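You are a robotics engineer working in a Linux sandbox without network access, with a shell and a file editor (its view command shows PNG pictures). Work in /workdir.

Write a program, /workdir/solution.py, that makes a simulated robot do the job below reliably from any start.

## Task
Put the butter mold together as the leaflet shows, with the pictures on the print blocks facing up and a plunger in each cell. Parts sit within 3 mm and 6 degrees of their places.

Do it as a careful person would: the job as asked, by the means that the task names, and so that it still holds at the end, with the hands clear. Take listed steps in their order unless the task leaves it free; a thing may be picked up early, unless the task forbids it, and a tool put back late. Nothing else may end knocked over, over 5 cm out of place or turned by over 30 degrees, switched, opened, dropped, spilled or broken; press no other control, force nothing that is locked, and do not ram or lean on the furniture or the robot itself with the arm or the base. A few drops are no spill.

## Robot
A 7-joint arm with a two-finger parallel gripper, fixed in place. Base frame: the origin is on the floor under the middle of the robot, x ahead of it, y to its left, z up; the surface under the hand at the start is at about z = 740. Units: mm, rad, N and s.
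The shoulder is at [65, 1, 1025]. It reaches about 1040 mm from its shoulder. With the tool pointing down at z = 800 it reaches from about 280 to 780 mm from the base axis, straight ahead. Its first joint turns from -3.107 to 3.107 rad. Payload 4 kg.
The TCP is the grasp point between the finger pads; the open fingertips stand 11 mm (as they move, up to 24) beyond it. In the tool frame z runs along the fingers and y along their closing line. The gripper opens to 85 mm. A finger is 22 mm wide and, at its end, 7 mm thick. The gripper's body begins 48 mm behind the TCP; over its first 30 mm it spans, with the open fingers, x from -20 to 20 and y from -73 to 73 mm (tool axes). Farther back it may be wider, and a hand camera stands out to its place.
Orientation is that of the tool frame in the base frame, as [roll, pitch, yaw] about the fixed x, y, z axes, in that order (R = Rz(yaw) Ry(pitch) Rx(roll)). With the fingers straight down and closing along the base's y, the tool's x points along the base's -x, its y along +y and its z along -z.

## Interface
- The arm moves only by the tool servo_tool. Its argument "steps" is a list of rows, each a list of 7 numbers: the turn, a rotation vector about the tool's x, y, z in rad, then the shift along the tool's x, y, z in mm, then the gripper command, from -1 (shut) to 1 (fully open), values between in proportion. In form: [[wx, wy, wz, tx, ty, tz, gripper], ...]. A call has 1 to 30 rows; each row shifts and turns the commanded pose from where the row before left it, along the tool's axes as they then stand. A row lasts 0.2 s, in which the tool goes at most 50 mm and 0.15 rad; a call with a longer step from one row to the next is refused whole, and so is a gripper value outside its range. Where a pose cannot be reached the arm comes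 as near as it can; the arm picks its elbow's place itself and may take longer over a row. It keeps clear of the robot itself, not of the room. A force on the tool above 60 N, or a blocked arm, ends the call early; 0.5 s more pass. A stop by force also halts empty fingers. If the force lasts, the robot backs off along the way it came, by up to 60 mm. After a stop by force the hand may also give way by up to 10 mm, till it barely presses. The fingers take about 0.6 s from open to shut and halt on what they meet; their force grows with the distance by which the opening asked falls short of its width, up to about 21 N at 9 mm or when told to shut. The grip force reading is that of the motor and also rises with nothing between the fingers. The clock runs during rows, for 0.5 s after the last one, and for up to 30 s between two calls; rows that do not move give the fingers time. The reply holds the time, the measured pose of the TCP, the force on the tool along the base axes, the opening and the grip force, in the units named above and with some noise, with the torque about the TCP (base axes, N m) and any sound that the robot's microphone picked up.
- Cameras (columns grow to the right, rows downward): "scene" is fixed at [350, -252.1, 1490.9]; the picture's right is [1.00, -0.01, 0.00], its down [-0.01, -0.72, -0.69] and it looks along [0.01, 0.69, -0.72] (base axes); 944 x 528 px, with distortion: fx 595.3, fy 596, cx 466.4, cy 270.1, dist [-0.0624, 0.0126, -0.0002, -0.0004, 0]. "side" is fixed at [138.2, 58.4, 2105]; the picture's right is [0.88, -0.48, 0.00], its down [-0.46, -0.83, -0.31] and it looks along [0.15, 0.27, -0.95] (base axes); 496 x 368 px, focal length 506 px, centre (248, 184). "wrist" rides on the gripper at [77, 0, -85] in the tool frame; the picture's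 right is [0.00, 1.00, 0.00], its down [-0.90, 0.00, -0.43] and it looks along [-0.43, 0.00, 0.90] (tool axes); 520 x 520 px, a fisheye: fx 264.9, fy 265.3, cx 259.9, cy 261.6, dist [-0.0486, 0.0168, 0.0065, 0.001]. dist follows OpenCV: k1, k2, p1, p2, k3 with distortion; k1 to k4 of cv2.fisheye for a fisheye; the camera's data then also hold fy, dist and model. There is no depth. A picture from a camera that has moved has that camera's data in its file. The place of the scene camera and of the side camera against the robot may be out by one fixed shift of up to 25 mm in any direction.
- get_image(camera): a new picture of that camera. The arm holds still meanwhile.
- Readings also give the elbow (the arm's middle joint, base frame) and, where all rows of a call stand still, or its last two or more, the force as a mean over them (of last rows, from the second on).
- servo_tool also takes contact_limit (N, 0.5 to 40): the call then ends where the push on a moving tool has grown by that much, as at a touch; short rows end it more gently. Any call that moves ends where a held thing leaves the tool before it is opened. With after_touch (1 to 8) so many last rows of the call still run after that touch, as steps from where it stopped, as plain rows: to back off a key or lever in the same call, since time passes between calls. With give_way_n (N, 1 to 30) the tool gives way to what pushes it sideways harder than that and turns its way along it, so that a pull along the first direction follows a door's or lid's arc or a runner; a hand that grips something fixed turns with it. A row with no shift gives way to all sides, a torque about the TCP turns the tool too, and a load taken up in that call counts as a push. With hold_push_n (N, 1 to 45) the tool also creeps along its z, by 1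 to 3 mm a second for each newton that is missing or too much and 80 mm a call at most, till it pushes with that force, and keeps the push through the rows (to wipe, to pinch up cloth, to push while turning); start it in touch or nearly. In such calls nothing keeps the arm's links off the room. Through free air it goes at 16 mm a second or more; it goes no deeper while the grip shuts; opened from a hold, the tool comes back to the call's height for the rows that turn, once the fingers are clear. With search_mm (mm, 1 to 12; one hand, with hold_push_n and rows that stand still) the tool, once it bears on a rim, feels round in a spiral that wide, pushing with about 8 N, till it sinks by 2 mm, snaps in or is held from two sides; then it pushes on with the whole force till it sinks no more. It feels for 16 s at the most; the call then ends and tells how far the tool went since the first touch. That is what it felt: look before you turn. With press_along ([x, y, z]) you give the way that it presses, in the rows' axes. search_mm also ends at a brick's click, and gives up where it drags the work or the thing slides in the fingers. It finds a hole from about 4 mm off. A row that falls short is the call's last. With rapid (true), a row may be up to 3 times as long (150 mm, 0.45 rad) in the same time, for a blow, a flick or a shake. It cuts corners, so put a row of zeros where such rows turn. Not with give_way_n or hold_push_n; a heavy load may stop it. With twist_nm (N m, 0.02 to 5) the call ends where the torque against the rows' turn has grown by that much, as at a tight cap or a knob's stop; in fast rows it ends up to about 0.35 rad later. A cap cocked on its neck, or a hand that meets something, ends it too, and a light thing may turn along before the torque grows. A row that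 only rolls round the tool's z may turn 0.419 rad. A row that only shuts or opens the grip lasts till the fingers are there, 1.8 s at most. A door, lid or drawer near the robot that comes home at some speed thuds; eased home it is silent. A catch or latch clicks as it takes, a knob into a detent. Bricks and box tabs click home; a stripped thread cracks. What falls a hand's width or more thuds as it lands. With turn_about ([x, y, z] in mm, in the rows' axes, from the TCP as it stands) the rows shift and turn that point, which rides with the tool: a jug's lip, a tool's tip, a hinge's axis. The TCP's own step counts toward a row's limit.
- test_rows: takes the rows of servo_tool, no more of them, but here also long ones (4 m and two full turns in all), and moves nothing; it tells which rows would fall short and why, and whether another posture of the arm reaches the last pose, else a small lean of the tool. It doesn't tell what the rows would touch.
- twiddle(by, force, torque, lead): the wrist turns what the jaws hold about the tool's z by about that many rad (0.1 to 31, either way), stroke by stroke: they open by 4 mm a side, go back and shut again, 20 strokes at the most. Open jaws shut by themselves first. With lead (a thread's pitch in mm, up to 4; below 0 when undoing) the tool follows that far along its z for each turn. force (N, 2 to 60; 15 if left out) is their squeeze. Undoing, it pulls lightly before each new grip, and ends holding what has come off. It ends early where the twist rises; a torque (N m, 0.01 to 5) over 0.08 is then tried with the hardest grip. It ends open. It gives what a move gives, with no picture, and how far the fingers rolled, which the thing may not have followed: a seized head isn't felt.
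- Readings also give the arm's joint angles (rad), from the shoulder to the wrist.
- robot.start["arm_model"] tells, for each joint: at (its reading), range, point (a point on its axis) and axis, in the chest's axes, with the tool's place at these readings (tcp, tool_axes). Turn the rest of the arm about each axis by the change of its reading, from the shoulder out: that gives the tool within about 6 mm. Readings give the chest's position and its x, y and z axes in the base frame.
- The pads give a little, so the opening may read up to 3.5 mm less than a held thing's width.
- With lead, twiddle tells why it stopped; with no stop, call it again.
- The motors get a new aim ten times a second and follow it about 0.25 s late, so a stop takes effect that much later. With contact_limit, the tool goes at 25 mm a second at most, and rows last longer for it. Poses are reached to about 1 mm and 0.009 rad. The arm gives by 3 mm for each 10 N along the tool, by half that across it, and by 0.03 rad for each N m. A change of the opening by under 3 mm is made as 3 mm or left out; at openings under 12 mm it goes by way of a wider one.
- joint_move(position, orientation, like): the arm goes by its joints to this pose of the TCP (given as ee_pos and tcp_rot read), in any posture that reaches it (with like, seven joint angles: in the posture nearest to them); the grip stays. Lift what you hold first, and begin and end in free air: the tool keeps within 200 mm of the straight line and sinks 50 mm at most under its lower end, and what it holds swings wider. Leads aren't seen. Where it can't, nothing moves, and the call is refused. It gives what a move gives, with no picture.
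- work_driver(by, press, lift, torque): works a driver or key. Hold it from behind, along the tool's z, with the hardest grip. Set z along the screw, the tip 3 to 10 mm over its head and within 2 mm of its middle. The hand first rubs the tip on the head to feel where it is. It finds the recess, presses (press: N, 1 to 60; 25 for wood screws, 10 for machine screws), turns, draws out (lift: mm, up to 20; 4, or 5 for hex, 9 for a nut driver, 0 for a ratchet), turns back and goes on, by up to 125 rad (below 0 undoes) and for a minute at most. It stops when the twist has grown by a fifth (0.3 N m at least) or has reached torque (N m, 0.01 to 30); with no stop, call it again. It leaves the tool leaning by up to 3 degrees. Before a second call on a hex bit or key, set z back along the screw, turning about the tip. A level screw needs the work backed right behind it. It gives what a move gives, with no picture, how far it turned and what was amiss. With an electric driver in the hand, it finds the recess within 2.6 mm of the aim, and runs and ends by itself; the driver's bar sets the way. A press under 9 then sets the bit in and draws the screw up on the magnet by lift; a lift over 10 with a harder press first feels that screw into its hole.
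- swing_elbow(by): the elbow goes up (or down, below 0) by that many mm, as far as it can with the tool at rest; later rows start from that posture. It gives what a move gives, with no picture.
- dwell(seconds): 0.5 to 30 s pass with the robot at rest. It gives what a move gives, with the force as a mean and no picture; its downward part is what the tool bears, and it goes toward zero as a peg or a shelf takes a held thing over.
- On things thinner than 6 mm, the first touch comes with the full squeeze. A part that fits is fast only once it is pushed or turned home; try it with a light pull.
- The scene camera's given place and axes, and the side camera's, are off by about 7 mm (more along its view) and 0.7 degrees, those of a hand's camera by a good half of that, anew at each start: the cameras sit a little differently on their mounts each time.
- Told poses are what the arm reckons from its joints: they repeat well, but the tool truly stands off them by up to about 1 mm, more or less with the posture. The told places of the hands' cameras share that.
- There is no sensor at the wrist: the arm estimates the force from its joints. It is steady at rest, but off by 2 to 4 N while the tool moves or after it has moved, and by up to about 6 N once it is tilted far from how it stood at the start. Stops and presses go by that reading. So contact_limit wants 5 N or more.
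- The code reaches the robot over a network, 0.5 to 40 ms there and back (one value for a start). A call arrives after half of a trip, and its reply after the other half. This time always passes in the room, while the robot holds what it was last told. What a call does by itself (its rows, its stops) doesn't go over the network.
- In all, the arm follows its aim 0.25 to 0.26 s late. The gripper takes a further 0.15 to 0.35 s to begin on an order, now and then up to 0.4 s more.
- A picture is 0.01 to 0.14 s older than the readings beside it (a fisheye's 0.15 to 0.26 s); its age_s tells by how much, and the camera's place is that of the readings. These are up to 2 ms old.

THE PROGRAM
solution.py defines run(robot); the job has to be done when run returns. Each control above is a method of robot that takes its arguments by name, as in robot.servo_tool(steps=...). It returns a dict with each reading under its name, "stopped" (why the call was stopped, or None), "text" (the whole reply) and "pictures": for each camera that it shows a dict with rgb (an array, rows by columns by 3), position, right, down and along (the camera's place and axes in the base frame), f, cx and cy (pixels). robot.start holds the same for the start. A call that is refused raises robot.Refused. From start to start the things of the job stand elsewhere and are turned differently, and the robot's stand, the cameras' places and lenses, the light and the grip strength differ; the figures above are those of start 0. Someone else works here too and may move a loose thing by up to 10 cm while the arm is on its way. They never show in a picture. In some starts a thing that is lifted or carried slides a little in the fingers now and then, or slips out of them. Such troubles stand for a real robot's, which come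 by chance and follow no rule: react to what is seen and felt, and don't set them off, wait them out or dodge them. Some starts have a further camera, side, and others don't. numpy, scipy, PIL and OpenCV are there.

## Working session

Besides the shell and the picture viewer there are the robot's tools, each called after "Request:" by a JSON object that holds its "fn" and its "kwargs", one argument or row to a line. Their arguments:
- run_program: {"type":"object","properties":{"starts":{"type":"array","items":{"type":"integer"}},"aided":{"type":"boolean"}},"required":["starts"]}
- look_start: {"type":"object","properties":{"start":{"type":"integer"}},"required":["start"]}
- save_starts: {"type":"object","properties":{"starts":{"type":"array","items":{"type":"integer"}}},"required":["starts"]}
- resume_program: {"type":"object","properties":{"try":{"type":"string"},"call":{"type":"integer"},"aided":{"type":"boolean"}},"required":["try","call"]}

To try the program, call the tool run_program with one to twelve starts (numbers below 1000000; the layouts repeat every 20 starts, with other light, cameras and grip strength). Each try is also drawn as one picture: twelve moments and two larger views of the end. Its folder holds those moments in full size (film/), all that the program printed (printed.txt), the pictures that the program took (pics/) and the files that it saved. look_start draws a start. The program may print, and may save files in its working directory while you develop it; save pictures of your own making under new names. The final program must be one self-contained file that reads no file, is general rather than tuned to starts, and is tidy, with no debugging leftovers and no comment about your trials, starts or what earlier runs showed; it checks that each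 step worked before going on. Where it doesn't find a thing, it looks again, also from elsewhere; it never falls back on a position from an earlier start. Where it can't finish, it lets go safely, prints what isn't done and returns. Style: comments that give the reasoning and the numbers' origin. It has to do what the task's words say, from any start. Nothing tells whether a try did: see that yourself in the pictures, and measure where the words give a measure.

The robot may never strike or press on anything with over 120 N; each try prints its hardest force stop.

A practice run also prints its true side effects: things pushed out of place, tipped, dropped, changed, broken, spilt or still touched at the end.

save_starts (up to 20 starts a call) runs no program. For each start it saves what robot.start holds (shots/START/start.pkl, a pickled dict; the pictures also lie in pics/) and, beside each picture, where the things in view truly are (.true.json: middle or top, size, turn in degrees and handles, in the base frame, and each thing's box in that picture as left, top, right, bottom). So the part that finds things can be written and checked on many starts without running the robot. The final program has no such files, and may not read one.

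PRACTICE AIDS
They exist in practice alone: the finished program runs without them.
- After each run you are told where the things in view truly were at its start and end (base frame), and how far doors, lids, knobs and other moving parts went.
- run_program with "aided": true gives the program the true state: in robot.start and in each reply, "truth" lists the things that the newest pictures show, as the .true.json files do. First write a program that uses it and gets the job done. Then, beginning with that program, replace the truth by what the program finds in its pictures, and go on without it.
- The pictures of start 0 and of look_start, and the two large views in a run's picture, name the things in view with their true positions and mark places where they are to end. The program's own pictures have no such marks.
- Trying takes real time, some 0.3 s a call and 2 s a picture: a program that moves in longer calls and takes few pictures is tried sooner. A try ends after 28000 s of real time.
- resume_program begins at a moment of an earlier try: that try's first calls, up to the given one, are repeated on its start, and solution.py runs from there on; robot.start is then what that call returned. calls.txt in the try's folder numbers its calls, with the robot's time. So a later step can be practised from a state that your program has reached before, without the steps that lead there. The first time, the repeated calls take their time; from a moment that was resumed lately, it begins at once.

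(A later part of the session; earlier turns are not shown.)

Request:
{"fn": "run_program", "kwargs": {
  "starts": [62,63,68,69,70,71]
}}

```text
start 62: the program ran to its end; ended at 463 s after 222 calls; force stops 0; side effects: none; picture: runs/032_start62/film.png
truly, at the start (base frame, mm): marble mold base middle [458.0, 417.0, 752.0], turned -48.0 degrees; print block middle [509.0, 137.0, 754.0], turned -47.0 degrees; print block middle [560.0, 185.0, 754.0], turned -47.0 degrees; print block middle [611.0, 233.0, 754.0], turned -47.0 degrees; print block middle [775.0, 309.0, 750.0], turned -100.0 degrees; grooved side board middle [136.0, 664.0, 775.0], turned 43.0 degrees; grooved side board middle [177.0, 620.0, 775.0], turned 43.0 degrees; mold divider middle [152.0, 487.0, 777.0], turned 43.0 degrees; mold divider middle [192.0, 524.0, 777.0], turned 43.0 degrees; mold divider middle [232.0, 562.0, 777.0], turned 43.0 degrees; mold divider middle [272.0, 600.0, 777.0], turned 43.0 degrees; mold divider middle [312.0, 638.0, 777.0], turned 43.0 degrees; mold clamp middle [679.0, 48.0, 769.0], turned 73.0 degrees; mold clamp middle [736.0, 144.0, 771.0], turned -47.0 degrees; butter plunger middle [547.0, 89.0, 780.0], turned 141.0 degrees; butter plunger middle [613.0, 128.0, 780.0], turned -47.0 degrees
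truly, at the end (base frame, mm): marble mold base middle [458.0, 417.0, 752.0], turned -48.0 degrees; print block middle [440.0, 438.0, 769.0], turned -48.0 degrees; print block middle [477.0, 397.0, 769.0], turned -48.0 degrees; print block middle [512.0, 357.0, 769.0], turned -48.0 degrees; print block middle [405.0, 478.0, 769.0], turned -139.0 degrees; grooved side board middle [479.0, 436.0, 785.0], turned 132.0 degrees; grooved side board middle [437.0, 399.0, 785.0], turned -48.0 degrees; mold divider middle [152.0, 487.0, 777.0], turned 43.0 degrees; mold divider middle [192.0, 524.0, 777.0], turned 43.0 degrees; mold divider middle [232.0, 562.0, 777.0], turned 43.0 degrees; mold divider middle [272.0, 600.0, 777.0], turned 43.0 degrees; mold divider middle [312.0, 638.0, 777.0], turned 43.0 degrees; mold clamp middle [679.0, 48.0, 769.0], turned 73.0 degrees; mold clamp middle [736.0, 144.0, 771.0], turned -47.0 degrees; butter plunger middle [547.0, 89.0, 780.0], turned 141.0 degrees; butter plunger middle [613.0, 128.0, 780.0], turned -47.0 degrees
Hitch: a block is not in its seat
Hitch: a block is not in its seat
Not done: no block can be taken. Not in place: 1 of the blocks, 5 of the dividers, 2 of the clamps, 4 of the plungers.

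start 63: the program ran to its end; ended at 764 s after 415 calls; force stops 0; side effects: none; picture: runs/032_start63/film.png
truly, at the start (base frame, mm): marble mold base middle [490.0, 313.0, 752.0], turned 23.0 degrees; print block middle [550.0, 105.0, 754.0], turned -45.0 degrees; print block middle [600.0, 154.0, 754.0], turned -45.0 degrees; print block middle [649.0, 204.0, 754.0], turned -45.0 degrees; print block middle [699.0, 253.0, 754.0], turned -45.0 degrees; grooved side board middle [180.0, 584.0, 775.0], turned 51.0 degrees; grooved side board middle [226.0, 546.0, 775.0], turned 51.0 degrees; mold divider middle [219.0, 410.0, 777.0], turned 51.0 degrees; mold divider middle [253.0, 453.0, 777.0], turned 51.0 degrees; mold divider middle [288.0, 496.0, 777.0], turned 51.0 degrees; mold divider middle [323.0, 538.0, 777.0], turned 51.0 degrees; mold divider middle [358.0, 581.0, 777.0], turned 51.0 degrees; mold clamp middle [684.0, 27.0, 771.0], turned -45.0 degrees; mold clamp middle [807.0, 150.0, 771.0], turned 175.0 degrees; butter plunger middle [601.0, 37.0, 780.0], turned -77.0 degrees; butter plunger middle [655.0, 99.0, 780.0], turned -45.0 degrees
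truly, at the end (base frame, mm): marble mold base middle [424.0, 345.0, 752.0], turned 27.0 degrees; print block middle [352.0, 308.0, 769.0], turned 27.0 degrees; print block middle [400.0, 332.0, 769.0], turned 26.0 degrees; print block middle [448.0, 357.0, 769.0], turned -64.0 degrees; print block middle [497.0, 381.0, 769.0], turned -63.0 degrees; grooved side board middle [411.0, 369.0, 785.0], turned -153.0 degrees; grooved side board middle [436.0, 319.0, 785.0], turned 27.0 degrees; mold divider middle [376.0, 320.0, 797.0], turned 26.0 degrees; mold divider middle [472.0, 369.0, 797.0], turned 26.0 degrees; mold divider middle [520.0, 393.0, 797.0], turned 27.0 degrees; mold divider middle [424.0, 345.0, 797.0], turned 27.0 degrees; mold divider middle [327.0, 296.0, 797.0], turned 27.0 degrees; mold clamp middle [307.0, 286.0, 815.0], turned 27.0 degrees; mold clamp middle [540.0, 403.0, 815.0], turned -153.0 degrees; butter plunger middle [496.0, 381.0, 815.0], turned -64.0 degrees; butter plunger middle [352.0, 308.0, 815.0], turned 26.0 degrees

start 68: the program ran to its end; ended at 757 s after 416 calls; force stops 0; side effects: none; picture: runs/032_start68/film.png
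truly, at the start (base frame, mm): marble mold base middle [272.0, 481.0, 752.0], turned 45.0 degrees; print block middle [412.0, 175.0, 754.0], turned -46.0 degrees; print block middle [462.0, 224.0, 754.0], turned -46.0 degrees; print block middle [512.0, 273.0, 754.0], turned -46.0 degrees; print block middle [668.0, 399.0, 750.0], turned -135.0 degrees; grooved side board middle [30.0, 715.0, 775.0], turned 41.0 degrees; grooved side board middle [70.0, 670.0, 775.0], turned 41.0 degrees; mold divider middle [40.0, 537.0, 777.0], turned 41.0 degrees; mold divider middle [81.0, 573.0, 777.0], turned 41.0 degrees; mold divider middle [123.0, 609.0, 777.0], turned 41.0 degrees; mold divider middle [164.0, 646.0, 777.0], turned 41.0 degrees; mold divider middle [205.0, 682.0, 777.0], turned 41.0 degrees; mold clamp middle [542.0, 79.0, 771.0], turned 89.0 degrees; mold clamp middle [643.0, 150.0, 771.0], turned 132.0 degrees; butter plunger middle [466.0, 119.0, 780.0], turned -46.0 degrees; butter plunger middle [516.0, 168.0, 780.0], turned -46.0 degrees
truly, at the end (base frame, mm): marble mold base middle [272.0, 481.0, 752.0], turned 45.0 degrees; print block middle [291.0, 500.0, 769.0], turned -45.0 degrees; print block middle [215.0, 423.0, 769.0], turned -45.0 degrees; print block middle [330.0, 538.0, 769.0], turned -45.0 degrees; print block middle [253.0, 462.0, 769.0], turned -135.0 degrees; grooved side board middle [252.0, 501.0, 785.0], turned -135.0 degrees; grooved side board middle [292.0, 461.0, 785.0], turned 45.0 degrees; mold divider middle [310.0, 519.0, 797.0], turned 45.0 degrees; mold divider middle [272.0, 481.0, 797.0], turned 45.0 degrees; mold divider middle [196.0, 404.0, 797.0], turned 45.0 degrees; mold divider middle [234.0, 443.0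, 797.0], turned 45.0 degrees; mold divider middle [348.0, 557.0, 797.0], turned 45.0 degrees; mold clamp middle [364.0, 573.0, 815.0], turned -135.0 degrees; mold clamp middle [180.0, 388.0, 815.0], turned -135.0 degrees; butter plunger middle [216.0, 424.0, 815.0], turned 45.0 degrees; butter plunger middle [254.0, 462.0, 815.0], turned 45.0 degrees
Hitch: a block is not where it was

start 69: the program ran to its end; ended at 732 s after 397 calls; force stops 0; side effects: none; picture: runs/032_start69/film.png
truly, at the start (base frame, mm): marble mold base middle [348.0, 454.0, 752.0], turned 133.0 degrees; print block middle [408.0, 170.0, 754.0], turned -46.0 degrees; print block middle [458.0, 219.0, 754.0], turned -46.0 degrees; print block middle [508.0, 268.0, 754.0], turned -46.0 degrees; print block middle [645.0, 420.0, 750.0], turned 15.0 degrees; grooved side board middle [39.0, 694.0, 775.0], turned 48.0 degrees; grooved side board middle [83.0, 654.0, 775.0], turned 48.0 degrees; mold divider middle [68.0, 519.0, 777.0], turned 48.0 degrees; mold divider middle [105.0, 559.0, 777.0], turned 48.0 degrees; mold divider middle [142.0, 600.0, 777.0], turned 48.0 degrees; mold divider middle [180.0, 641.0, 777.0], turned 48.0 degrees; mold divider middle [217.0, 681.0, 777.0], turned 48.0 degrees; mold clamp middle [575.0, 91.0, 769.0], turned -111.0 degrees; mold clamp middle [620.0, 178.0, 771.0], turned 146.0 degrees; butter plunger middle [508.0, 57.0, 780.0], turned 79.0 degrees; butter plunger middle [512.0, 163.0, 780.0], turned -46.0 degrees
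truly, at the end (base frame, mm): marble mold base middle [348.0, 454.0, 752.0], turned 133.0 degrees; print block middle [292.0, 514.0, 769.0], turned -47.0 degrees; print block middle [367.0, 434.0, 769.0], turned -47.0 degrees; print block middle [404.0, 395.0, 769.0], turned -47.0 degrees; print block middle [329.0, 474.0, 769.0], turned 43.0 degrees; grooved side board middle [368.0, 473.0, 785.0], turned 133.0 degrees; grooved side board middle [327.0, 435.0, 785.0], turned -47.0 degrees; mold divider middle [422.0, 375.0, 797.0], turned -47.0 degrees; mold divider middle [385.0, 415.0, 797.0], turned -47.0 degrees; mold divider middle [311.0, 493.0, 797.0], turned -47.0 degrees; mold divider middle [348.0, 454.0, 797.0], turned -48.0 degrees; mold divider middle [274.0, 533.0, 797.0], turned -48.0 degrees; mold clamp middle [258.0, 549.0, 815.0], turned -47.0 degrees; mold clamp middle [437.0, 359.0, 815.0], turned 133.0 degrees; butter plunger middle [330.0, 474.0, 815.0], turned 132.0 degrees; butter plunger middle [293.0, 514.0, 815.0], turned 43.0 degrees

start 70: the program ran to its end; ended at 714 s after 392 calls; force stops 0; side effects: none; picture: runs/032_start70/film.png
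truly, at the start (base frame, mm): marble mold base middle [475.0, 68.0, 752.0], turned -92.0 degrees; print block middle [363.0, -165.0, 754.0], turned -90.0 degrees; print block middle [433.0, -165.0, 754.0], turned -90.0 degrees; print block middle [503.0, -165.0, 754.0], turned -90.0 degrees; print block middle [756.0, -257.0, 750.0], turned 52.0 degrees; grooved side board middle [466.0, 488.0, 775.0], turned 4.0 degrees; grooved side board middle [471.0, 428.0, 775.0], turned 4.0 degrees; mold divider middle [367.0, 340.0, 777.0], turned 4.0 degrees; mold divider middle [422.0, 344.0, 777.0], turned 4.0 degrees; mold divider middle [477.0, 348.0, 777.0], turned 4.0 degrees; mold divider middle [532.0, 353.0, 777.0], turned 4.0 degrees; mold divider middle [586.0, 357.0, 777.0], turned 4.0 degrees; mold clamp middle [346.0, -330.0, 769.0], turned -74.0 degrees; mold clamp middle [537.0, -332.0, 771.0], turned -109.0 degrees; butter plunger middle [363.0, -243.0, 780.0], turned -90.0 degrees; butter plunger middle [438.0, -269.0, 780.0], turned -102.0 degrees
truly, at the end (base frame, mm): marble mold base middle [475.0, 68.0, 752.0], turned -92.0 degrees; print block middle [478.0, 149.0, 769.0], turned -2.0 degrees; print block middle [473.0, -13.0, 769.0], turned -92.0 degrees; print block middle [474.0, 40.0, 769.0], turned -92.0 degrees; print block middle [476.0, 94.0, 769.0], turned 88.0 degrees; grooved side board middle [503.0, 67.0, 785.0], turned 88.0 degrees; grooved side board middle [447.0, 69.0, 785.0], turned -92.0 degrees; mold divider middle [472.0, -40.0, 797.0], turned -92.0 degrees; mold divider middle [474.0, 14.0, 797.0], turned -92.0 degrees; mold divider middle [479.0, 176.0, 797.0], turned -92.0 degrees; mold divider middle [476.0, 68.0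, 797.0], turned -92.0 degrees; mold divider middle [477.0, 122.0, 797.0], turned -92.0 degrees; mold clamp middle [480.0, 199.0, 815.0], turned 88.0 degrees; mold clamp middle [471.0, -62.0, 815.0], turned -92.0 degrees; butter plunger middle [478.0, 149.0, 815.0], turned -1.0 degrees; butter plunger middle [476.0, 95.0, 815.0], turned -92.0 degrees

start 71: the program ran to its end; ended at 855 s after 466 calls; force stops 0; side effects: none; picture: runs/032_start71/film.png
truly, at the start (base frame, mm): marble mold base middle [477.0, 308.0, 752.0], turned -16.0 degrees; print block middle [535.0, 37.0, 754.0], turned -45.0 degrees; print block middle [584.0, 86.0, 754.0], turned -45.0 degrees; print block middle [634.0, 136.0, 754.0], turned -45.0 degrees; print block middle [837.0, 209.0, 750.0], turned 126.0 degrees; grooved side board middle [165.0, 570.0, 775.0], turned 41.0 degrees; grooved side board middle [204.0, 524.0, 775.0], turned 41.0 degrees; mold divider middle [172.0, 392.0, 777.0], turned 41.0 degrees; mold divider middle [214.0, 428.0, 777.0], turned 41.0 degrees; mold divider middle [256.0, 464.0, 777.0], turned 41.0 degrees; mold divider middle [298.0, 499.0, 777.0], turned 41.0 degrees; mold divider middle [339.0, 535.0, 777.0], turned 41.0 degrees; mold clamp middle [669.0, -41.0, 771.0], turned -45.0 degrees; mold clamp middle [738.0, -12.0, 771.0], turned -46.0 degrees; butter plunger middle [578.0, -7.0, 780.0], turned -22.0 degrees; butter plunger middle [639.0, 31.0, 780.0], turned -45.0 degrees
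truly, at the end (base frame, mm): marble mold base middle [477.0, 308.0, 752.0], turned -16.0 degrees; print block middle [503.0, 301.0, 769.0], turned -16.0 degrees; print block middle [451.0, 316.0, 769.0], turned -15.0 degrees; print block middle [399.0, 330.0, 769.0], turned -15.0 degrees; print block middle [555.0, 286.0, 769.0], turned 165.0 degrees; grooved side board middle [469.0, 281.0, 785.0], turned -16.0 degrees; grooved side board middle [484.0, 335.0, 785.0], turned 164.0 degrees; mold divider middle [580.0, 279.0, 797.0], turned -16.0 degrees; mold divider middle [529.0, 294.0, 797.0], turned -15.0 degrees; mold divider middle [372.0, 337.0, 797.0], turned -16.0 degrees; mold divider middle [476.0, 308.0, 797.0], turned -16.0 degrees; mold divider middle [425.0, 323.0, 797.0], turned -15.0 degrees; mold clamp middle [602.0, 273.0, 815.0], turned -15.0 degrees; mold clamp middle [351.0, 344.0, 815.0], turned -15.0 degrees; butter plunger middle [555.0, 287.0, 815.0], turned -15.0 degrees; butter plunger middle [503.0, 301.0, 815.0], turned -15.0 degrees
Hitch: a plunger is not where it was
```

```bash
cd /workdir && cat runs/032_start62/dbg.txt | cut -c1-200 | tail -90; cat dev/pics.py
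```

```text
base [457.5 417.3 739.7] 131.864515339254 mount [ 1.5 -5.4  4. ] [1. 1. 1. 1. 1. 1. 1.]
missing [0, 0, 0, 0, 0]
block to 0 lean 0.0 t 112.7 call 40 width 42 cost 0.0 end lean 0.0
   refit [-0.5 -1.   0.  -0.   0.   1.6] 0.83
   refit [ 0.1  0.   0.   0.  -0.   2. ] 0.81
   offset [ 0.6 -0.1  0.9 -0.4 -3.   3.3] width 42.5 36.6 [1.4, 1.0, 2.2]
   in hand [-0.2  0.1  0.2 -0.  -0.5 -0.3] 0.99 width 42.5
   base [-0.1 -0.1  0.  -0.   0.  -1.6] 0.95 [295. 312.]
   after  [ 0.   0.   0.3  0.5  1.5 -1.3] stopped in row [0.5 0.  1.8]
block to 1 lean 0.01 t 146.9 call 58 width 42 cost 0.0 end lean 0.0
   refit [ 0.1 -0.1 -0.3  2.6 -0.5 -0.8] 0.95
   refit [-0.   0.1 -0.3  1.4 -3.1 -0.4] 0.94
   offset [-0.6  0.1  0.3  3.3  6.3 -1.2] width 42.5 36.5 [1.5, 0.5, 1.8]
   in hand [ 0.2 -0.2 -0.1  0.6  0.7  0.7] 0.99 width 42.5
   base [ 0.5  0.1 -0.   0.  -0.   0.6] 0.97 [258. 266.]
   after  [ 0.9 -0.2  0.4  3.   5.   0.7]  [-1.1  0.3  9.3]
block to 2 lean 0.03 t 175.4 call 76 width 42 cost 0.0 end lean 0.0
   refit [-0.5 -0.1 -0.  -0.2 -3.3 -1.6] 0.84
   refit [-0.  -0.2 -0.6 -0.5 -1.   0.8] 0.83
   offset [-0.8  0.1  0.1 -5.5 -0.4 -0.1] width 42.7 37.0 [0.3, 0.1, 1.6]
   in hand [ 0.2  0.2 -0.1 -0.4  0.3 -0.2] 0.98 width 42.7
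   base [-0.4 -0.1 -0.  -0.   0.   0.9] 0.97 [255. 262.]
   after  [ 0.5  0.2  1.5  0.1 -4.   2.3] stopped in row [ 1.3 -0.1  2.2]
block to 3 lean 0.3 t 204.2 call 94 width 42 cost 0.0 end lean 0.3
   refit [ 0.5 -0.6 -0.  -0.  -0.  -8.4] 0.86
   refit [ 0.   0.2  0.  -0.   0.   1.8] 0.89
   offset [-0.9 -0.7  0.1 -6.3  4.   0.8] width 42.7 36.0 [1.5, 0.7, 1.2]
   in hand [ 0.2 -0.  -0.1 -0.2 -0.4 -0.7] 0.95 width 42.7
   base [ 0.1 -0.2 -0.  -0.  -0.  -1. ] 0.99 [271. 274.]
   after  [ 0.2 -0.1  0.1  1.6 -1.3  4.9]  [ 0.1 -0.3  5.4]
   base [ 0.1  0.4 -0.  -0.   0.  -0.1] 0.97 [1676. 1733.]
   check block 0 [ 0.1  0.4 -0.2 -7.8  1.9 -1.6] 267 296 0
   check block 1 [ 1.  -0.1 -0.1 -7.6  6.7 -1.2] 247 268 1
   check block 2 [0.1 0.3 0.5 0.7 6.6 6. ] 233 275 2
   check block 3 [ 0.4 -0.4 -0.4  6.6  0.3 -5. ] 256 288 3
board to 1 lean 0.0 t 249.0 call 122 width 12 cost 0.0 end lean 0.0
   refit [ 0.1  0.3  0.   0.   0.  -0. ] 0.96
   refit [ 0.  -0.3  0.   0.   0.  -2.1] 0.92
   offset [ 0.4 -0.2 -0.  -0.6  3.   0.3] width 12.0 36.7 [0.5, 1.1, 2.3]
   in hand [-0.   0.1 -0.   0.2  0.5 -0.7] 0.89 width 12.0
   base [ 0.2 -0.2 -0.   0.  -0.  -0.2] 0.99 [194. 195.]
   passed [-0.1 -0.3 13.5 -0.4 -1.5 -2.2]  [0.2 0.4 0.1]
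   hook -1 [ 2.2 -1.4 -0.2] [-15.9, -15.9]
   after  [ 0.6  0.7  1.1  1.8 -3.5 -0.2] stopped in row [ 1.2  0.  -0.6]
   after  [-0.1  0.6  0.1  1.8  0.5 -0.2]  [-0.1 -1.2  6.2]
board to 0 lean 0.01 t 284.4 call 145 width 12 cost 0.0 end lean 0.0
   refit [-0.1  0.1 -0.1 -0.4 -0.5 -1.8] 0.92
   refit [-0.   0.  -0.   2.1  0.5  0.3] 0.95
   offset [-0.1  0.  -0.   2.1 -1.1  1.3] width 12.0 36.5 [-0.3, -0.5, 1.9]
   in hand [-0.   0.1 -0.1 -0.2  0.6 -0.9] 0.86 width 12.0
   base [-0.5  0.3 -0.  -0.   0.  -0.2] 1.0 [66. 66.]
   board [-0.4  0.5 -0.  -0.  -0.  -0.8] 0.86 [273. 306.]
   passed [-0.1 -0.9 14.1 -5.7 -0.5  1.2]  [1.6 0.  0.4]
   hook 1 [ 2.7 -1.9 -1. ] [-16.0, -16.0]
   after  [-0.4 -0.7  0.6 -1.7 -0.5 -0.8] stopped in row [ 1.3 -0.8  1.4]
   after  [-0.2 -0.5  0.6 -0.6 -0.5  1.2]  [-1.1 -2.   7.1]
   base [ 0.1 -0.2 -0.  -0.   0.   0.5] 0.96 [659. 688.]
   board [-0.2 -0.1 -0.  -0.  -0.   0.8] 0.92 [1751. 1874.]
   board [ 0.2 -0.3 -0.   0.   0.   0.6] 0.94 [2719. 2901.]
   check block 0 [-0.5  0.7 -0.1 -5.1 -1.1 -4.8] 151 165 0
   check block 1 [ 0.1  0.1  0.  -2.6  0.7 -0.2] 115 138 1
   check block 2 [-0.3  0.4  0.   5.2  0.2  3.5] 122 145 2
   check block 3 [ -2.7  -0.5   0.2   6.3  -6.9 -10.3] 139 151 None
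   check board 1 [-0.  -0.2 -0.3 -2.  -1.3  0.4] 1088 1184 1
   check board 0 [ 0.   0.  -0.5  1.2  0.9  0.2] 952 1021 0
Hitch: a block is not in its seat
   at [403.6 477.6 768.8] call 179
   base [-0.1  0.3 -0.  -0.   0.   0.7] 0.86 [1331. 1542.]
   board [-0.3  0.1 -0.  -0.  -0.   0.2] 0.9 [2996. 3396.]
   board [ 0.2 -0.1 -0.   0.   0.   0.2] 0.88 [4601. 5230.]
   fallen block [403.9 476.5 759.2] [-0. -0.  1.] 0.67 False 3
   missing [0, 0, 0, 0, 0] call 196
   base [ 0.1 -0.1  0.  -0.  -0.  -0.6] 0.95 [628. 664.]
   board [ 0.  -0.1 -0.   0.  -0.   0.2] 0.93 [1733. 1848.]
   board [ 0.1  0.1 -0.  -0.   0.  -0.2] 0.95 [2717. 2884.]
   check block 0 [-0.5  1.1  0.4 -4.3 -0.6 -0.4] 147 166 0
   check block 1 [ 0.1  0.1  0.  -2.8  1.7 -3. ] 118 138 1
   check block 2 [-0.4  0.4  0.2  3.4  2.4  2.2] 121 152 2
   check board 1 [ 0.1 -0.  -0.1  0.4 -1.6  0.2] 1104 1181 1
   check board 0 [ 0.  -0.1 -0.4 -1.2  0.7 -0.2] 973 1037 0
   check block 3 [ -0.2   2.6  -0.   -4.5 -13.3   1.5] 138 159 None
Hitch: a block is not in its seat
   at [403.7 477.  769.2] call 205
   base [-0.1  0.1  0.   0.   0.   0.9] 0.74 [1064. 1432.]
   board [-0.1  0.1 -0.  -0.  -0.  -0.3] 0.82 [2588. 3289.]
   board [ 0.1 -0.1 -0.   0.   0.  -0.2] 0.77 [4010. 5124.]
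   fallen block [403.5 476.1 759. ] [-0. -0.  1.] 0.62 False None
   missing [0, 0, 0, 0, 0] call 221
Not done: no block can be taken. Not in place: 1 of the blocks, 5 of the dividers, 2 of the clamps, 4 of the plungers.
exec(open('/workdir/dev/lib.py').read())
L=pickle.load(open(f'/workdir/runs/{sys.argv[1]}/log.pkl','rb')); ims=[]; k=float(sys.argv[2])
for i in map(int,sys.argv[3:]):
    while L[i][0]!='get_image': i+=1
    im=cv2.resize(cv2.imdecode(list(L[i][2]['pictures'].values())[0]['rgb'],1)[:,:,::-1],None,fx=k,fy=k,interpolation=cv2.INTER_CUBIC); cv2.putText(im,str(i),(5,25),0,0.8,(255,255,255),2); ims.append(im)
sheet(ims,min(len(ims),max(1,int(1700/520/k))))
```

```bash
cd /workdir && cat src/20_vision.py
```

```text
# ---------------------------------------------------------------- shapes

class Shape:
    """A part as boxes and one upright round peg (radius, foot, top), with points on its edges.

    Its origin is the middle of its underside. rounding is the radius of its edges, and border is
    half the side of a square printed on its top.
    """

    def __init__(self, name, boxes, peg=None, spacing=2.5, rounding=0.0, border=None):
        self.name, self.peg, self.rounding, self.border = name, peg, rounding, border
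        self.boxes = np.array(boxes, float)
        self.solid = self.boxes
        if peg:
            r, foot, top = peg
            self.solid = np.concatenate([self.boxes, [box(-r, r, -r, r, foot, top)]])
        self.height = self.solid[:, 1, 2].max()
        self.half = self.solid[:, 1, :2].max(0)
        found = [self.edge_points(b, axis, a, c, spacing)
                 for b in self.boxes for axis in range(3) for a in (0, 1) for c in (0, 1)]
        self.points, self.along, self.outward = (np.concatenate(x) for x in zip(*found))
        self.bounds = np.array([[self.solid[:, 0].min(0), self.solid[:, 1].max(0)]])
        self.skin = np.vstack([self.outline(np.array(eye))[0][::2] for eye in ((999, 0, 0), (0, 999, 0))]
                              if peg else [self.points[::2]])

    def edge_points(self, b, axis, side1, side2, spacing):
        """Points on one edge of a box, where it is an outer edge of the whole part too."""
        u, v = (axis + 1) % 3, (axis + 2) % 3
        length = b[1, axis] - b[0, axis]
        count = max(1, int((length - 2) / spacing), min(int(length / 1.5), 6 * (spacing <= 2)))
        points = np.zeros((count, 3))
        points[:, axis] = b[0, axis] + 1 + (np.arange(count) + 0.5) * (length - 2) / count
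        points[:, u], points[:, v] = b[side1, u], b[side2, v]
        du, dv = np.eye(3)[u] * (2 * side1 - 1), np.eye(3)[v] * (2 * side2 - 1)
        for probe in (du + dv, du - dv, dv - du):
            points = points[box_distance(points + 0.1 * probe, self.boxes) > 0]
        return points, np.tile(np.eye(3)[axis], (len(points), 1)), np.tile(du + dv, (len(points), 1))

    def outline(self, eye):
        """Points, directions and outward sides of all edges, the peg's as seen from eye."""
        if not self.peg:
            return self.points, self.along, self.outward
        r, foot, top = self.peg
        towards = np.arctan2(eye[1], eye[0])
        aside = np.arccos(min(r / max(np.hypot(eye[0], eye[1]), 1e-6), 1))
        levels = np.arange(foot + 2, top - 2, 2.5)
        rim = towards + np.linspace(aside + 0.2, 2 * np.pi - aside - 0.2, 9)
        angles = np.concatenate([np.repeat([towards - aside, towards + aside], len(levels)), rim])
        radial = np.stack([np.cos(angles), np.sin(angles), 0 * angles], 1)
        on_rim = (np.arange(len(angles)) >= 2 * len(levels))[:, None]
        points = r * radial + np.outer(np.concatenate([levels, levels, np.full(len(rim), top)]), (0, 0, 1))
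        along = np.where(on_rim, np.cross((0, 0, 1), radial), (0, 0, 1))
        return (np.vstack([self.points, points]), np.vstack([self.along, along]),
                np.vstack([self.outward, radial + on_rim * (0, 0, 1)]))

    def rounded(self, points, along, outward, eye):
        """Where rounded edges show: at the outline where only one of their faces is seen, else midway."""
        corner = (outward ** 2).sum(1, keepdims=True) > 1.5
        side = np.cross(along, eye - points)
        side *= np.sign((side * outward).sum(1, keepdims=True)) / (np.linalg.norm(side, axis=1, keepdims=True) + 1e-9)
        normal = np.where((side * outward).sum(1, keepdims=True) > 1, side, outward / np.sqrt(2))
        return points + corner * self.rounding * (normal - outward)

    def print_lines(self):
        """Points and directions of the printed square, short of its round corners."""
        quarters = [turn((0, 0, k * np.pi / 2)) for k in range(4)]
        side = [(self.border, y, self.height) for y in np.linspace(3 - self.border, self.border - 3, 16)]
        return np.vstack([side @ R.T for R in quarters]), np.repeat([R[:, 1] for R in quarters], len(side), axis=0)

    def flipped(self, T, axis):
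        """T with the shape turned over about one of its axes, so that it takes up the same room."""
        middle = frame(self.bounds[0].mean(0))
        return stepped(T @ middle, np.pi * np.eye(6)[3 + axis]) @ inverse(middle)

    def cover(self):
        """Boxes that hide what lies behind them; the peg as a cross that stays inside its outline."""
        if not self.peg:
            return self.boxes
        r, foot, top = self.peg
        return np.concatenate([self.boxes, [box(-a * r, a * r, -b * r, b * r, foot, top - 0.5)
                                            for a, b in ((0.92, 0.38), (0.7, 0.7), (0.38, 0.92))]])


class Thing:
    """A shape at a pose."""

    def __init__(self, shape, T):
        self.shape, self.T = shape, T

    def gap(self, other, far=25.0):
        """The distance between the two things, up to far; below zero where they overlap."""
        least = far
        for a, b in ((self, other), (other, self)):
            relative = inverse(b.T) @ a.T
            low, high = a.shape.bounds[0]
            middle, half = apply(relative, (low + high) / 2), np.abs(relative[:3, :3]) @ (high - low) / 2
            if box_distance(middle[None], b.shape.bounds + [-half, half])[0] > far:
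                return far
            points = apply(relative, a.shape.skin)
            points = points[box_distance(points, b.shape.bounds) < far]
            if len(points):
                least = min(least, box_distance(points, b.shape.solid).min())
        return least


def fingertip(width):
    """How far the tips stand beyond the TCP: they swing on 57 mm links, from 11 mm open to 24 shut."""
    return 11 + 0.955 * (np.sqrt(57.15 ** 2 - (width / 2 - 4.9) ** 2) - 43.0)


def hand_boxes(width):
    """The hand at this opening in the tool frame, as measured in pictures. The first four are the fingers."""
    tip, w = fingertip(width), width / 2
    boxes = [box(-11, 11, s * w, s * (w + 7), tip - 40, tip) for s in (-1, 1)]
    boxes += [box(-9, 9, s * (w + 7), s * (w + 13), tip - 40, tip - 4) for s in (-1, 1)]
    boxes += [box(-20, 20, s * w, s * (w + 15), tip - 55, tip - 39) for s in (-1, 1)]
    boxes += [box(-14, 14, s * w, s * (w + 31), tip - 62, tip - 41) for s in (-1, 1)]
    boxes += [box(-20, 20, s * 0.7 * w, s * (w + 10), -100, tip - 55) for s in (-1, 1)]
    knuckles = max(w + 31, 66)
    return np.array(boxes + [
        box(-20, 20, -20, 20, -100, -48),
        box(-14, 14, -knuckles, knuckles, -110, -55), box(-55, 42, -42, 42, -310, -78),
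        box(42, 103, -17, 17, -125, -76), box(30, 78, -48, 48, -170, -130)], float)


@functools.lru_cache(None)
def hand_shape(width):
    return Shape("hand", hand_boxes(width))


# ---------------------------------------------------------------- pictures

class View:
    """One picture of the wrist camera, with the camera's pose and the hand's pose and opening."""

    def __init__(self, picture, camera, tool, width):
        self.rgb, self.camera, self.tool, self.width = picture["rgb"], camera, tool, width
        self.focal = np.array([picture["f"], picture["fy"]])
        self.centre = np.array([picture["cx"], picture["cy"]])
        self.dist = picture["dist"]
        self.smooth = cv2.GaussianBlur(self.rgb.astype(np.float32), (0, 0), 0.7)
        self.layers = [self.smooth]

    def shared_with(self, other):
        """A view with only the edges that both pictures have: those of the hand and of what it holds."""
        both = copy.copy(self)
        both.layers = self.layers + other.layers
        return both

    @property
    def eye(self):
        return self.camera[:3, 3]

    def project(self, points):
        c = (points - self.eye) @ self.camera[:3, :3]
        r = np.hypot(c[..., 0], c[..., 1]) + 1e-9
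        return self.centre + self.focal * c[..., :2] * (self.radius(np.arctan2(r, c[..., 2])) / r)[..., None]

    def radius(self, angle):
        """OpenCV's fisheye model."""
        a2, k = np.minimum(angle, 1.3) ** 2, self.dist
        return angle * (1 + a2 * (k[0] + a2 * (k[1] + a2 * (k[2] + a2 * k[3]))))

    def rays(self):
        """The sight lines of every second pixel."""
        rows, columns = self.rgb.shape[:2]
        pixels = (np.dstack(np.meshgrid(np.arange(0, columns, 2), np.arange(0, rows, 2))) - self.centre) / self.focal
        r, angles = np.linalg.norm(pixels, axis=2) + 1e-9, np.linspace(0, 1.6, 200)
        angle = np.interp(r, self.radius(angles), angles)
        return np.dstack([pixels * (np.sin(angle) / r)[..., None], np.cos(angle)]) @ self.camera[:3, :3].T

    def inside(self, pixels, margin=6):
        size = np.array(self.rgb.shape[1::-1])
        # The fisheye's image circle has a radius of some 280 px.
        return (((pixels > margin) & (pixels < size - 1 - margin)).all(-1)
                & (np.linalg.norm(pixels - self.centre, axis=-1) < 278 - margin))

    def sample(self, pixels, image=None):
        pixels = pixels.astype(np.float32)
        image = self.smooth if image is None else image
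        return cv2.remap(image, pixels[..., 0], pixels[..., 1], cv2.INTER_LINEAR, borderMode=cv2.BORDER_REPLICATE)

    def shows(self, points, others=(), slack=1.0):
        """Which points are in the picture and hidden neither by the hand nor by the other things."""
        ok = self.inside(self.project(points))
        for T, boxes in [(thing.T, thing.shape.cover()) for thing in others] + [(self.tool, hand_boxes(self.width)[:-2])]:
            back = inverse(T)
            ok[ok] = ~blocked(apply(back, points[ok]), apply(back, self.eye), boxes + [[-slack], [slack]])
        return ok


class Edges:
    """The edges of a shape that one view shows, and the picture's contrast across each."""

    STEP = 0.5

    def __init__(self, shape, T, view, others, reach):
        eye = apply(inverse(T), view.eye)
        points, along, outward = shape.outline(eye)
        printed = np.zeros(len(points), bool)
        if shape.border and eye[2] - shape.height > 0.5 * np.linalg.norm(eye) and np.linalg.norm(eye) < 0.8 * view.focal[0]:
            # From close by, the printed square is crisper than the rounded edges next to it, and takes their place.
            lower = points[:, 2] < shape.height - 0.5
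            lines, ways = shape.print_lines()
            points, along = np.vstack([points[lower], lines]), np.vstack([along[lower], ways])
            outward = np.vstack([outward[lower], np.tile((0, 0, 1), (len(lines), 1))])
            printed = np.arange(len(points)) >= lower.sum()
        seen = ~blocked(points + 0.05 * outward, eye, shape.cover())
        seen[seen] = view.shows(apply(T, points[seen]), others)
        points, along, printed = shape.rounded(points, along, outward, eye)[seen], along[seen], printed[seen]
        pixels = view.project(apply(T, points))
        tangent = view.project(apply(T, points + along)) - pixels
        scale = np.linalg.norm(tangent, axis=1)
        keep = scale > 0.2
        self.view, self.points, self.pixels = view, points[keep], pixels[keep]
        tangent = tangent[keep] / scale[keep, None]
        self.normal = tangent[:, ::-1] * (-1, 1)
        self.offsets = np.arange(-reach, reach + 0.01, self.STEP)
        self.contrast = np.zeros((len(self.points), len(self.offsets)), np.float32)
        self.crowded = np.zeros(len(self.points), bool)
        if not len(self.points):
            return
        across = np.arange(-reach - self.STEP, reach + self.STEP + 0.01, self.STEP)
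        lines = self.pixels[:, None] + across[None, :, None] * self.normal[:, None]
        self.contrast += 1
        for layer in view.layers:
            colours = sum(view.sample(lines + side * tangent[:, None], layer) for side in (-1.2, 0, 1.2)) / 3
            steps = np.linalg.norm(colours[:, 2:] - colours[:, :-2], axis=2) / np.sqrt(3)
            # A printed line is a dip in brightness, not a step.
            dips = 8 * np.maximum(cv2.blur(np.diff(colours.mean(2), 2, axis=1), (3, 1)), 0)
            self.contrast *= np.where(printed[keep, None], dips, steps) ** (1 / len(view.layers))
        # Two edges under 3.5 px apart blur into each other, so neither shows its true place.
        i, j = cKDTree(self.pixels).query_pairs(4.5, output_type="ndarray").T
        offside = np.linalg.norm(np.cross(self.points[j] - self.points[i], along[keep][i]), axis=1)
        close = ((np.abs(((self.pixels[j] - self.pixels[i]) * self.normal[i]).sum(1)) < 3.5) & (offside > 1.5)
                 & (np.abs((tangent[i] * tangent[j]).sum(1)) > 0.9))
        self.crowded[i[close]] = self.crowded[j[close]] = True

    def moves(self, T, camera_step=None):
        """How far each edge moves across itself in the picture if the part stands at T."""
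        points = apply(T, self.points)
        if camera_step is not None:
            camera = self.view.camera
            points = apply(camera @ inverse(stepped(camera, camera_step)), points)
        return ((self.view.project(points) - self.pixels) * self.normal).sum(1)

    def slopes(self, T, pivot=np.eye(4)):
        return np.stack([self.moves(stepped(T @ pivot, step) @ inverse(pivot)) for step in np.eye(6) * 1e-3], 1) / 1e-3

    def peaks(self, spread):
        """The offset of the likeliest picture edge for each model edge, and its contrast."""
        c = self.contrast
        summit = (c[:, 1:-1] >= c[:, :-2]) & (c[:, 1:-1] > c[:, 2:])
        score = summit * np.sqrt(c[:, 1:-1]) * np.exp(-0.5 * (self.offsets[1:-1] / spread) ** 2)
        best, rows = score.argmax(1) + 1, np.arange(len(c))
        left, middle, right = c[rows, best - 1], c[rows, best], c[rows, best + 1]
        fine = 0.5 * (left - right) / np.minimum(left - 2 * middle + right, -1e-6)
        return self.offsets[best] + self.STEP * np.clip(fine, -1, 1), middle * (score.max(1, initial=0) > 0)

    def weights(self, spread):
        offset, contrast = self.peaks(spread)
        weight = contrast ** 2 / (contrast ** 2 + 16) / (1 + (offset / (0.4 * spread)) ** 2) ** 2
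        return offset, weight * np.where(self.crowded, 0.1, 1)


def snap(shape, T, views, others, ranges, pivot=np.eye(4)):
    """The pose whose edges meet the most contrast, within the ranges along and about the axes of pivot."""
    ranges = np.asarray(ranges, float)
    travels = ranges * np.repeat([1, max(*shape.half, shape.height / 2)], 3)
    reach = min(45, int(1.5 * travels.max() * max(v.focal[0] / np.linalg.norm(v.eye - T[:3, 3]) for v in views)) + 6)
    # Trials lie 0.7 mm apart, or as much wider as keeps their number under 30000.
    for spacing in 0.7 * 1.15 ** np.arange(30):
        counts = 2 * np.ceil(travels / spacing).astype(int) + 1
        if counts.prod() < 30000:
            break
    trials = np.array(list(itertools.product(*(np.linspace(-r, r, n) for r, n in zip(ranges, counts)))))
    # Of two poses that look alike, the nearer one wins.
    scores = -2 * ((trials / (ranges + 1e-9)) ** 2).sum(1)
    for view in views:
        edges = Edges(shape, T, view, others, reach)
        some = np.arange(0, len(edges.points), len(edges.points) // 200 + 1)
        if len(some):
            contrast = np.sqrt(cv2.GaussianBlur(edges.contrast[some], (7, 1), 1.5))
            index = (trials @ edges.slopes(T, pivot)[some].T + reach) / Edges.STEP
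            index = np.clip(np.rint(index).astype(int), 0, contrast.shape[1] - 1)
            scores += (contrast - contrast.mean(1, keepdims=True))[np.arange(len(some)), index].sum(1)
    return stepped(T @ pivot, trials[scores.argmax()]) @ inverse(pivot)


def level_ranges(shape, shift):
    """Ranges for snap within which a standing thing's ends move by shift."""
    return shift, shift, 0, 0, 0, shift / shape.half.max()


def fit(shape, T, views, others, doubt, prior=None, pivot=np.eye(4), spreads=(2.5, 1.5, 1.0, 0.8)):
    """Lays the shape's edges onto those in the views.

    doubt says how far the pose may be from the prior, along and about the axes of pivot, a frame
    that rides with the shape. Returns the pose and the agreement there.
    """
    prior = T if prior is None else prior
    stiffness = np.diag(1 / np.asarray(doubt, float) ** 2)
    for spread in spreads:
        away = inverse(prior @ pivot) @ T @ pivot
        H, g = stiffness.copy(), -stiffness @ parts_of(away)
        for view in views:
            edges = Edges(shape, T, view, others, int(2.5 * spread) + 1)
            if len(edges.points):
                offset, weight = edges.weights(spread)
                J = edges.slopes(T, pivot)
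                # Neighbouring points err alike, so each counts as good to a whole pixel only.
                H += J.T @ (J * weight[:, None])
                g += J.T @ (offset * weight)
        T = stepped(T @ pivot, np.linalg.solve(H, g)) @ inverse(pivot)
    return T, agreement(shape, T, views, others)


def support(shape, T, views, others):
    """How many points on the shape's visible edges lie on an edge in the pictures, and how many there are."""
    hits = total = 0
    for view in views:
        edges = Edges(shape, T, view, others, 3)
        if len(edges.points):
            offset, contrast = edges.peaks(1.5)
            clear = ~edges.crowded
            hits += ((np.abs(offset) < 1.0) & (contrast > 2.5))[clear].sum()
            total += clear.sum()
    return hits, total


def agreement(shape, T, views, others):
    hits, total = support(shape, T, views, others)
    return hits / max(total, 25)


def evidence(shape, T, views, others):
    """Like agreement, but it takes a good many points to reach a high value."""
    hits, total = support(shape, T, views, others)
    return hits / (total + 40)


def ink(shape, T, views, others):
    """The share of dark dots in the middle of the shape's top, from the squarest view of it; None if it is hidden."""
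    line = np.linspace(-13, 13, 18)
    points = apply(T, [(x, y, shape.height + 0.2) for x in line for y in line])
    best, share = 0.25, None
    for view in views:
        seen, sight = view.shows(points, others), view.eye - points.mean(0)
        quality = seen.mean() * sight @ T[:3, 2] / np.linalg.norm(sight)
        if quality > best:
            greys = view.sample(view.project(points[seen])[None])[0].mean(1)
            best, share = quality, (greys < 0.8 * np.quantile(greys, 0.8)).mean()
    return share


def advantage(shape, T, rival, view, others):
    """How many more edge points the view bears out for T than for rival.

    Only points count that the two poses put over 2 px apart: gloss and shade shift an edge by up to a pixel.
    """
    total = 0
    for sign, a, b in ((1, T, rival), (-1, rival, T)):
        edges = Edges(shape, a, view, others, 30)
        if len(edges.points):
            moves = edges.moves(b)
            here, there = ((edges.contrast * (np.abs(edges.offsets - at[:, None]) < 0.6)).max(1) for at in (0 * moves, moves))
            total += sign * ((here - there) / (here + there + 3))[np.abs(moves) > 2].sum()
    return total / 2
```

```bash
cd /workdir && export OMP_NUM_THREADS=1 OPENBLAS_NUM_THREADS=1 && cat dev/lib.py && python3 dev/pics.py 032_start62 1.5 172 174 176 178
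```

```text
import glob,pickle,sys,os
_src=''.join(open(f).read() for f in sorted(glob.glob('/workdir/src/*.py')))
exec(compile(_src,'/workdir/v/all.py','exec'))
open('/workdir/v/all.py','w').write(_src)
np.set_printoptions(precision=2,suppress=True,linewidth=200,legacy="1.25")
def load(run):
    """list of (call index, picture, last readings)"""
    L=pickle.load(open(f'/workdir/runs/{run}/log.pkl','rb')); out=[]; last=None
    for i,(n,k,o) in enumerate(L):
        if 'ee_pos' in o: last=o
        if o.get('pictures') and 'wrist' in o['pictures']:
            p=dict(o['pictures']['wrist']); p['rgb']=cv2.imdecode(p['rgb'],1); out.append((i,p,last))
    return out
def toolT(r): return frame(r['ee_pos'],Rotation.from_euler('xyz',r['tcp_rot']).as_matrix())
def camT(p):
    U,_,V=np.linalg.svd(np.array([p['right'],p['down'],p['along']],float).T); return frame(p['position'],U@V)
import json
def truth(s):
    T={}
    for f in glob.glob(f'/workdir/shots/{s%20}/pics/*.true.json'):
        for t in json.load(open(f))['things']: T[(t['name'],tuple(t['centre']))]=t
    return [(t['name'].split()[-1],flat(t['centre'][0],t['centre'][1],t['foot_top_z'][0],np.radians(t['yaw']))) for t in T.values()]
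def draw(view,items,others=(),k=3,crop=None):
    im=cv2.resize(view.rgb[:,:,::-1],None,fx=k,fy=k,interpolation=cv2.INTER_CUBIC); P=[]
    for i,(sh,T) in enumerate(items):
        e=Edges(sh,T,view,list(others)+[x for j,x in enumerate(items) if j!=i],3)
        for p,c in zip(e.pixels,e.crowded):
            cv2.circle(im,tuple(np.rint(((p+.5)*k-.5)*16).astype(int)),16,(255,255,0) if c else (255,0,255),-1,cv2.LINE_AA,4); P.append(p)
    if crop and P:
        c=(np.min(P,0)+np.max(P,0))/2*k; im=cv2.getRectSubPix(im,(crop,crop),tuple(np.rint(c)))
    return im
def sheet(ims,n,name='/workdir/v/t.png'):
    ims=list(ims)
    while len(ims)%n: ims.append(ims[0]*0)
    cv2.imwrite(name,np.vstack([np.hstack(ims[i:i+n]) for i in range(0,len(ims),n)]))
S={s.name:s for s in (BASE,BOARD,DIVIDER,BLOCK,CLAMP,PLUNGER)}
def survey(s):
    return [os.path.basename(d) for d in glob.glob(f'/workdir/runs/00[67]_start{s}')][0]
def calibrated(s):
    T,mount,tab,L=pickle.load(open(f'/workdir/v/cal{s%2}.pkl','rb'))[s]
    return [View(p,toolT(r)@mount,toolT(r),r['gripper_width']) for i,p,r in load(survey(s))],T,tab,L
def bench_of(s):
    d=pickle.load(open(f'/workdir/v/bench{s%2}.pkl','rb'))[s]; K={k.name:k for k in STEPS}
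    b=Bench(d['table']); b.base=Thing(BASE,d['base']); b.leaflet=Thing(SHEET,d['leaflet'])
    b.trays=[Thing(tray_shape(*z),T) for T,z in d['trays']]; b.parts=[Part(K[n],T) for n,T in d['parts']]
    return b
class FakeRobot:
    def __init__(s,k): s.start=pickle.load(open(f'/workdir/shots/{k}/start.pkl','rb'))
def draw(view,items,others=(),k=3,crop=None):
    im=cv2.resize(view.rgb[:,:,::-1],None,fx=k,fy=k,interpolation=cv2.INTER_CUBIC); P=[]
    for i,(sh,T) in enumerate(items):
        e=Edges(sh,T,view,list(others)+[Thing(*x) for j,x in enumerate(items) if j!=i],3)
        for p,c in zip(e.pixels,e.crowded):
            cv2.circle(im,tuple(np.rint(((p+.5)*k-.5)*16).astype(int)),16,(255,255,0) if c else (255,0,255),-1,cv2.LINE_AA,4); P.append(p)
    if crop and P:
        c=(np.min(P,0)+np.max(P,0))/2*k; im=cv2.getRectSubPix(im,(crop,crop),tuple(np.rint(c)))
    return im
def views_of(run,mount):
    return {i:View(p,toolT(r)@mount,toolT(r),r['gripper_width']) for i,p,r in load(run)}
KINDS={k.name:k for k in STEPS}
def cases_of(run): return pickle.load(open(f'/workdir/v/cases_{run}.pkl','rb'))
def bench_from(c):
    b=Bench(c['table']); b.colour=c['colour']; b.base=Thing(BASE,c['base']); b.leaflet=Thing(SHEET,c['leaflet'])
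    b.trays=[Thing(tray_shape(*z),T) for T,z in c['trays']]
    for n,T,seat in c['parts']:
        p=Part(KINDS[n],T); p.seat=seat; b.parts.append(p)
    return b
RUNS011=['011_start%d'%s for s in (0,1,3,4,6,8,9,10)]
MR=np.array([1,1,1,1000,1000,1000])
def full(s):
    V,T,tab,L=calibrated(s); b=bench_of(s); c=b.base.T[:3,3]; b.learn_colour(V[:3],c); b.find_bare_table(V[:3],c); b.note_holders()
    arm=Arm(FakeRobot(s)); return b,arm
def cases_of(run): return pickle.load(open(f'/workdir/runs/{run}/cases.pkl','rb'))
def bench_from(c):
    b=Bench(c['table']); b.colour=c['colour']; b.base=Thing(BASE,c['base']); b.leaflet=Thing(SHEET,c['leaflet'])
    b.trays=[Thing(tray_shape(*z),T) for T,z in c['trays']]; b.holders=[Thing(BOARD_HOLDER if k else DIVIDER_HOLDER,T) for k,T in c['holders']]; b.not_bare=cKDTree(c['not_bare'])
    for n,T,seat in c['parts']:
        p=Part(KINDS[n],T); p.seat=seat; b.parts.append(p)
    return b
RUNS015=['015_start%d'%s for s in (20,21,23,24,28,29)]
```

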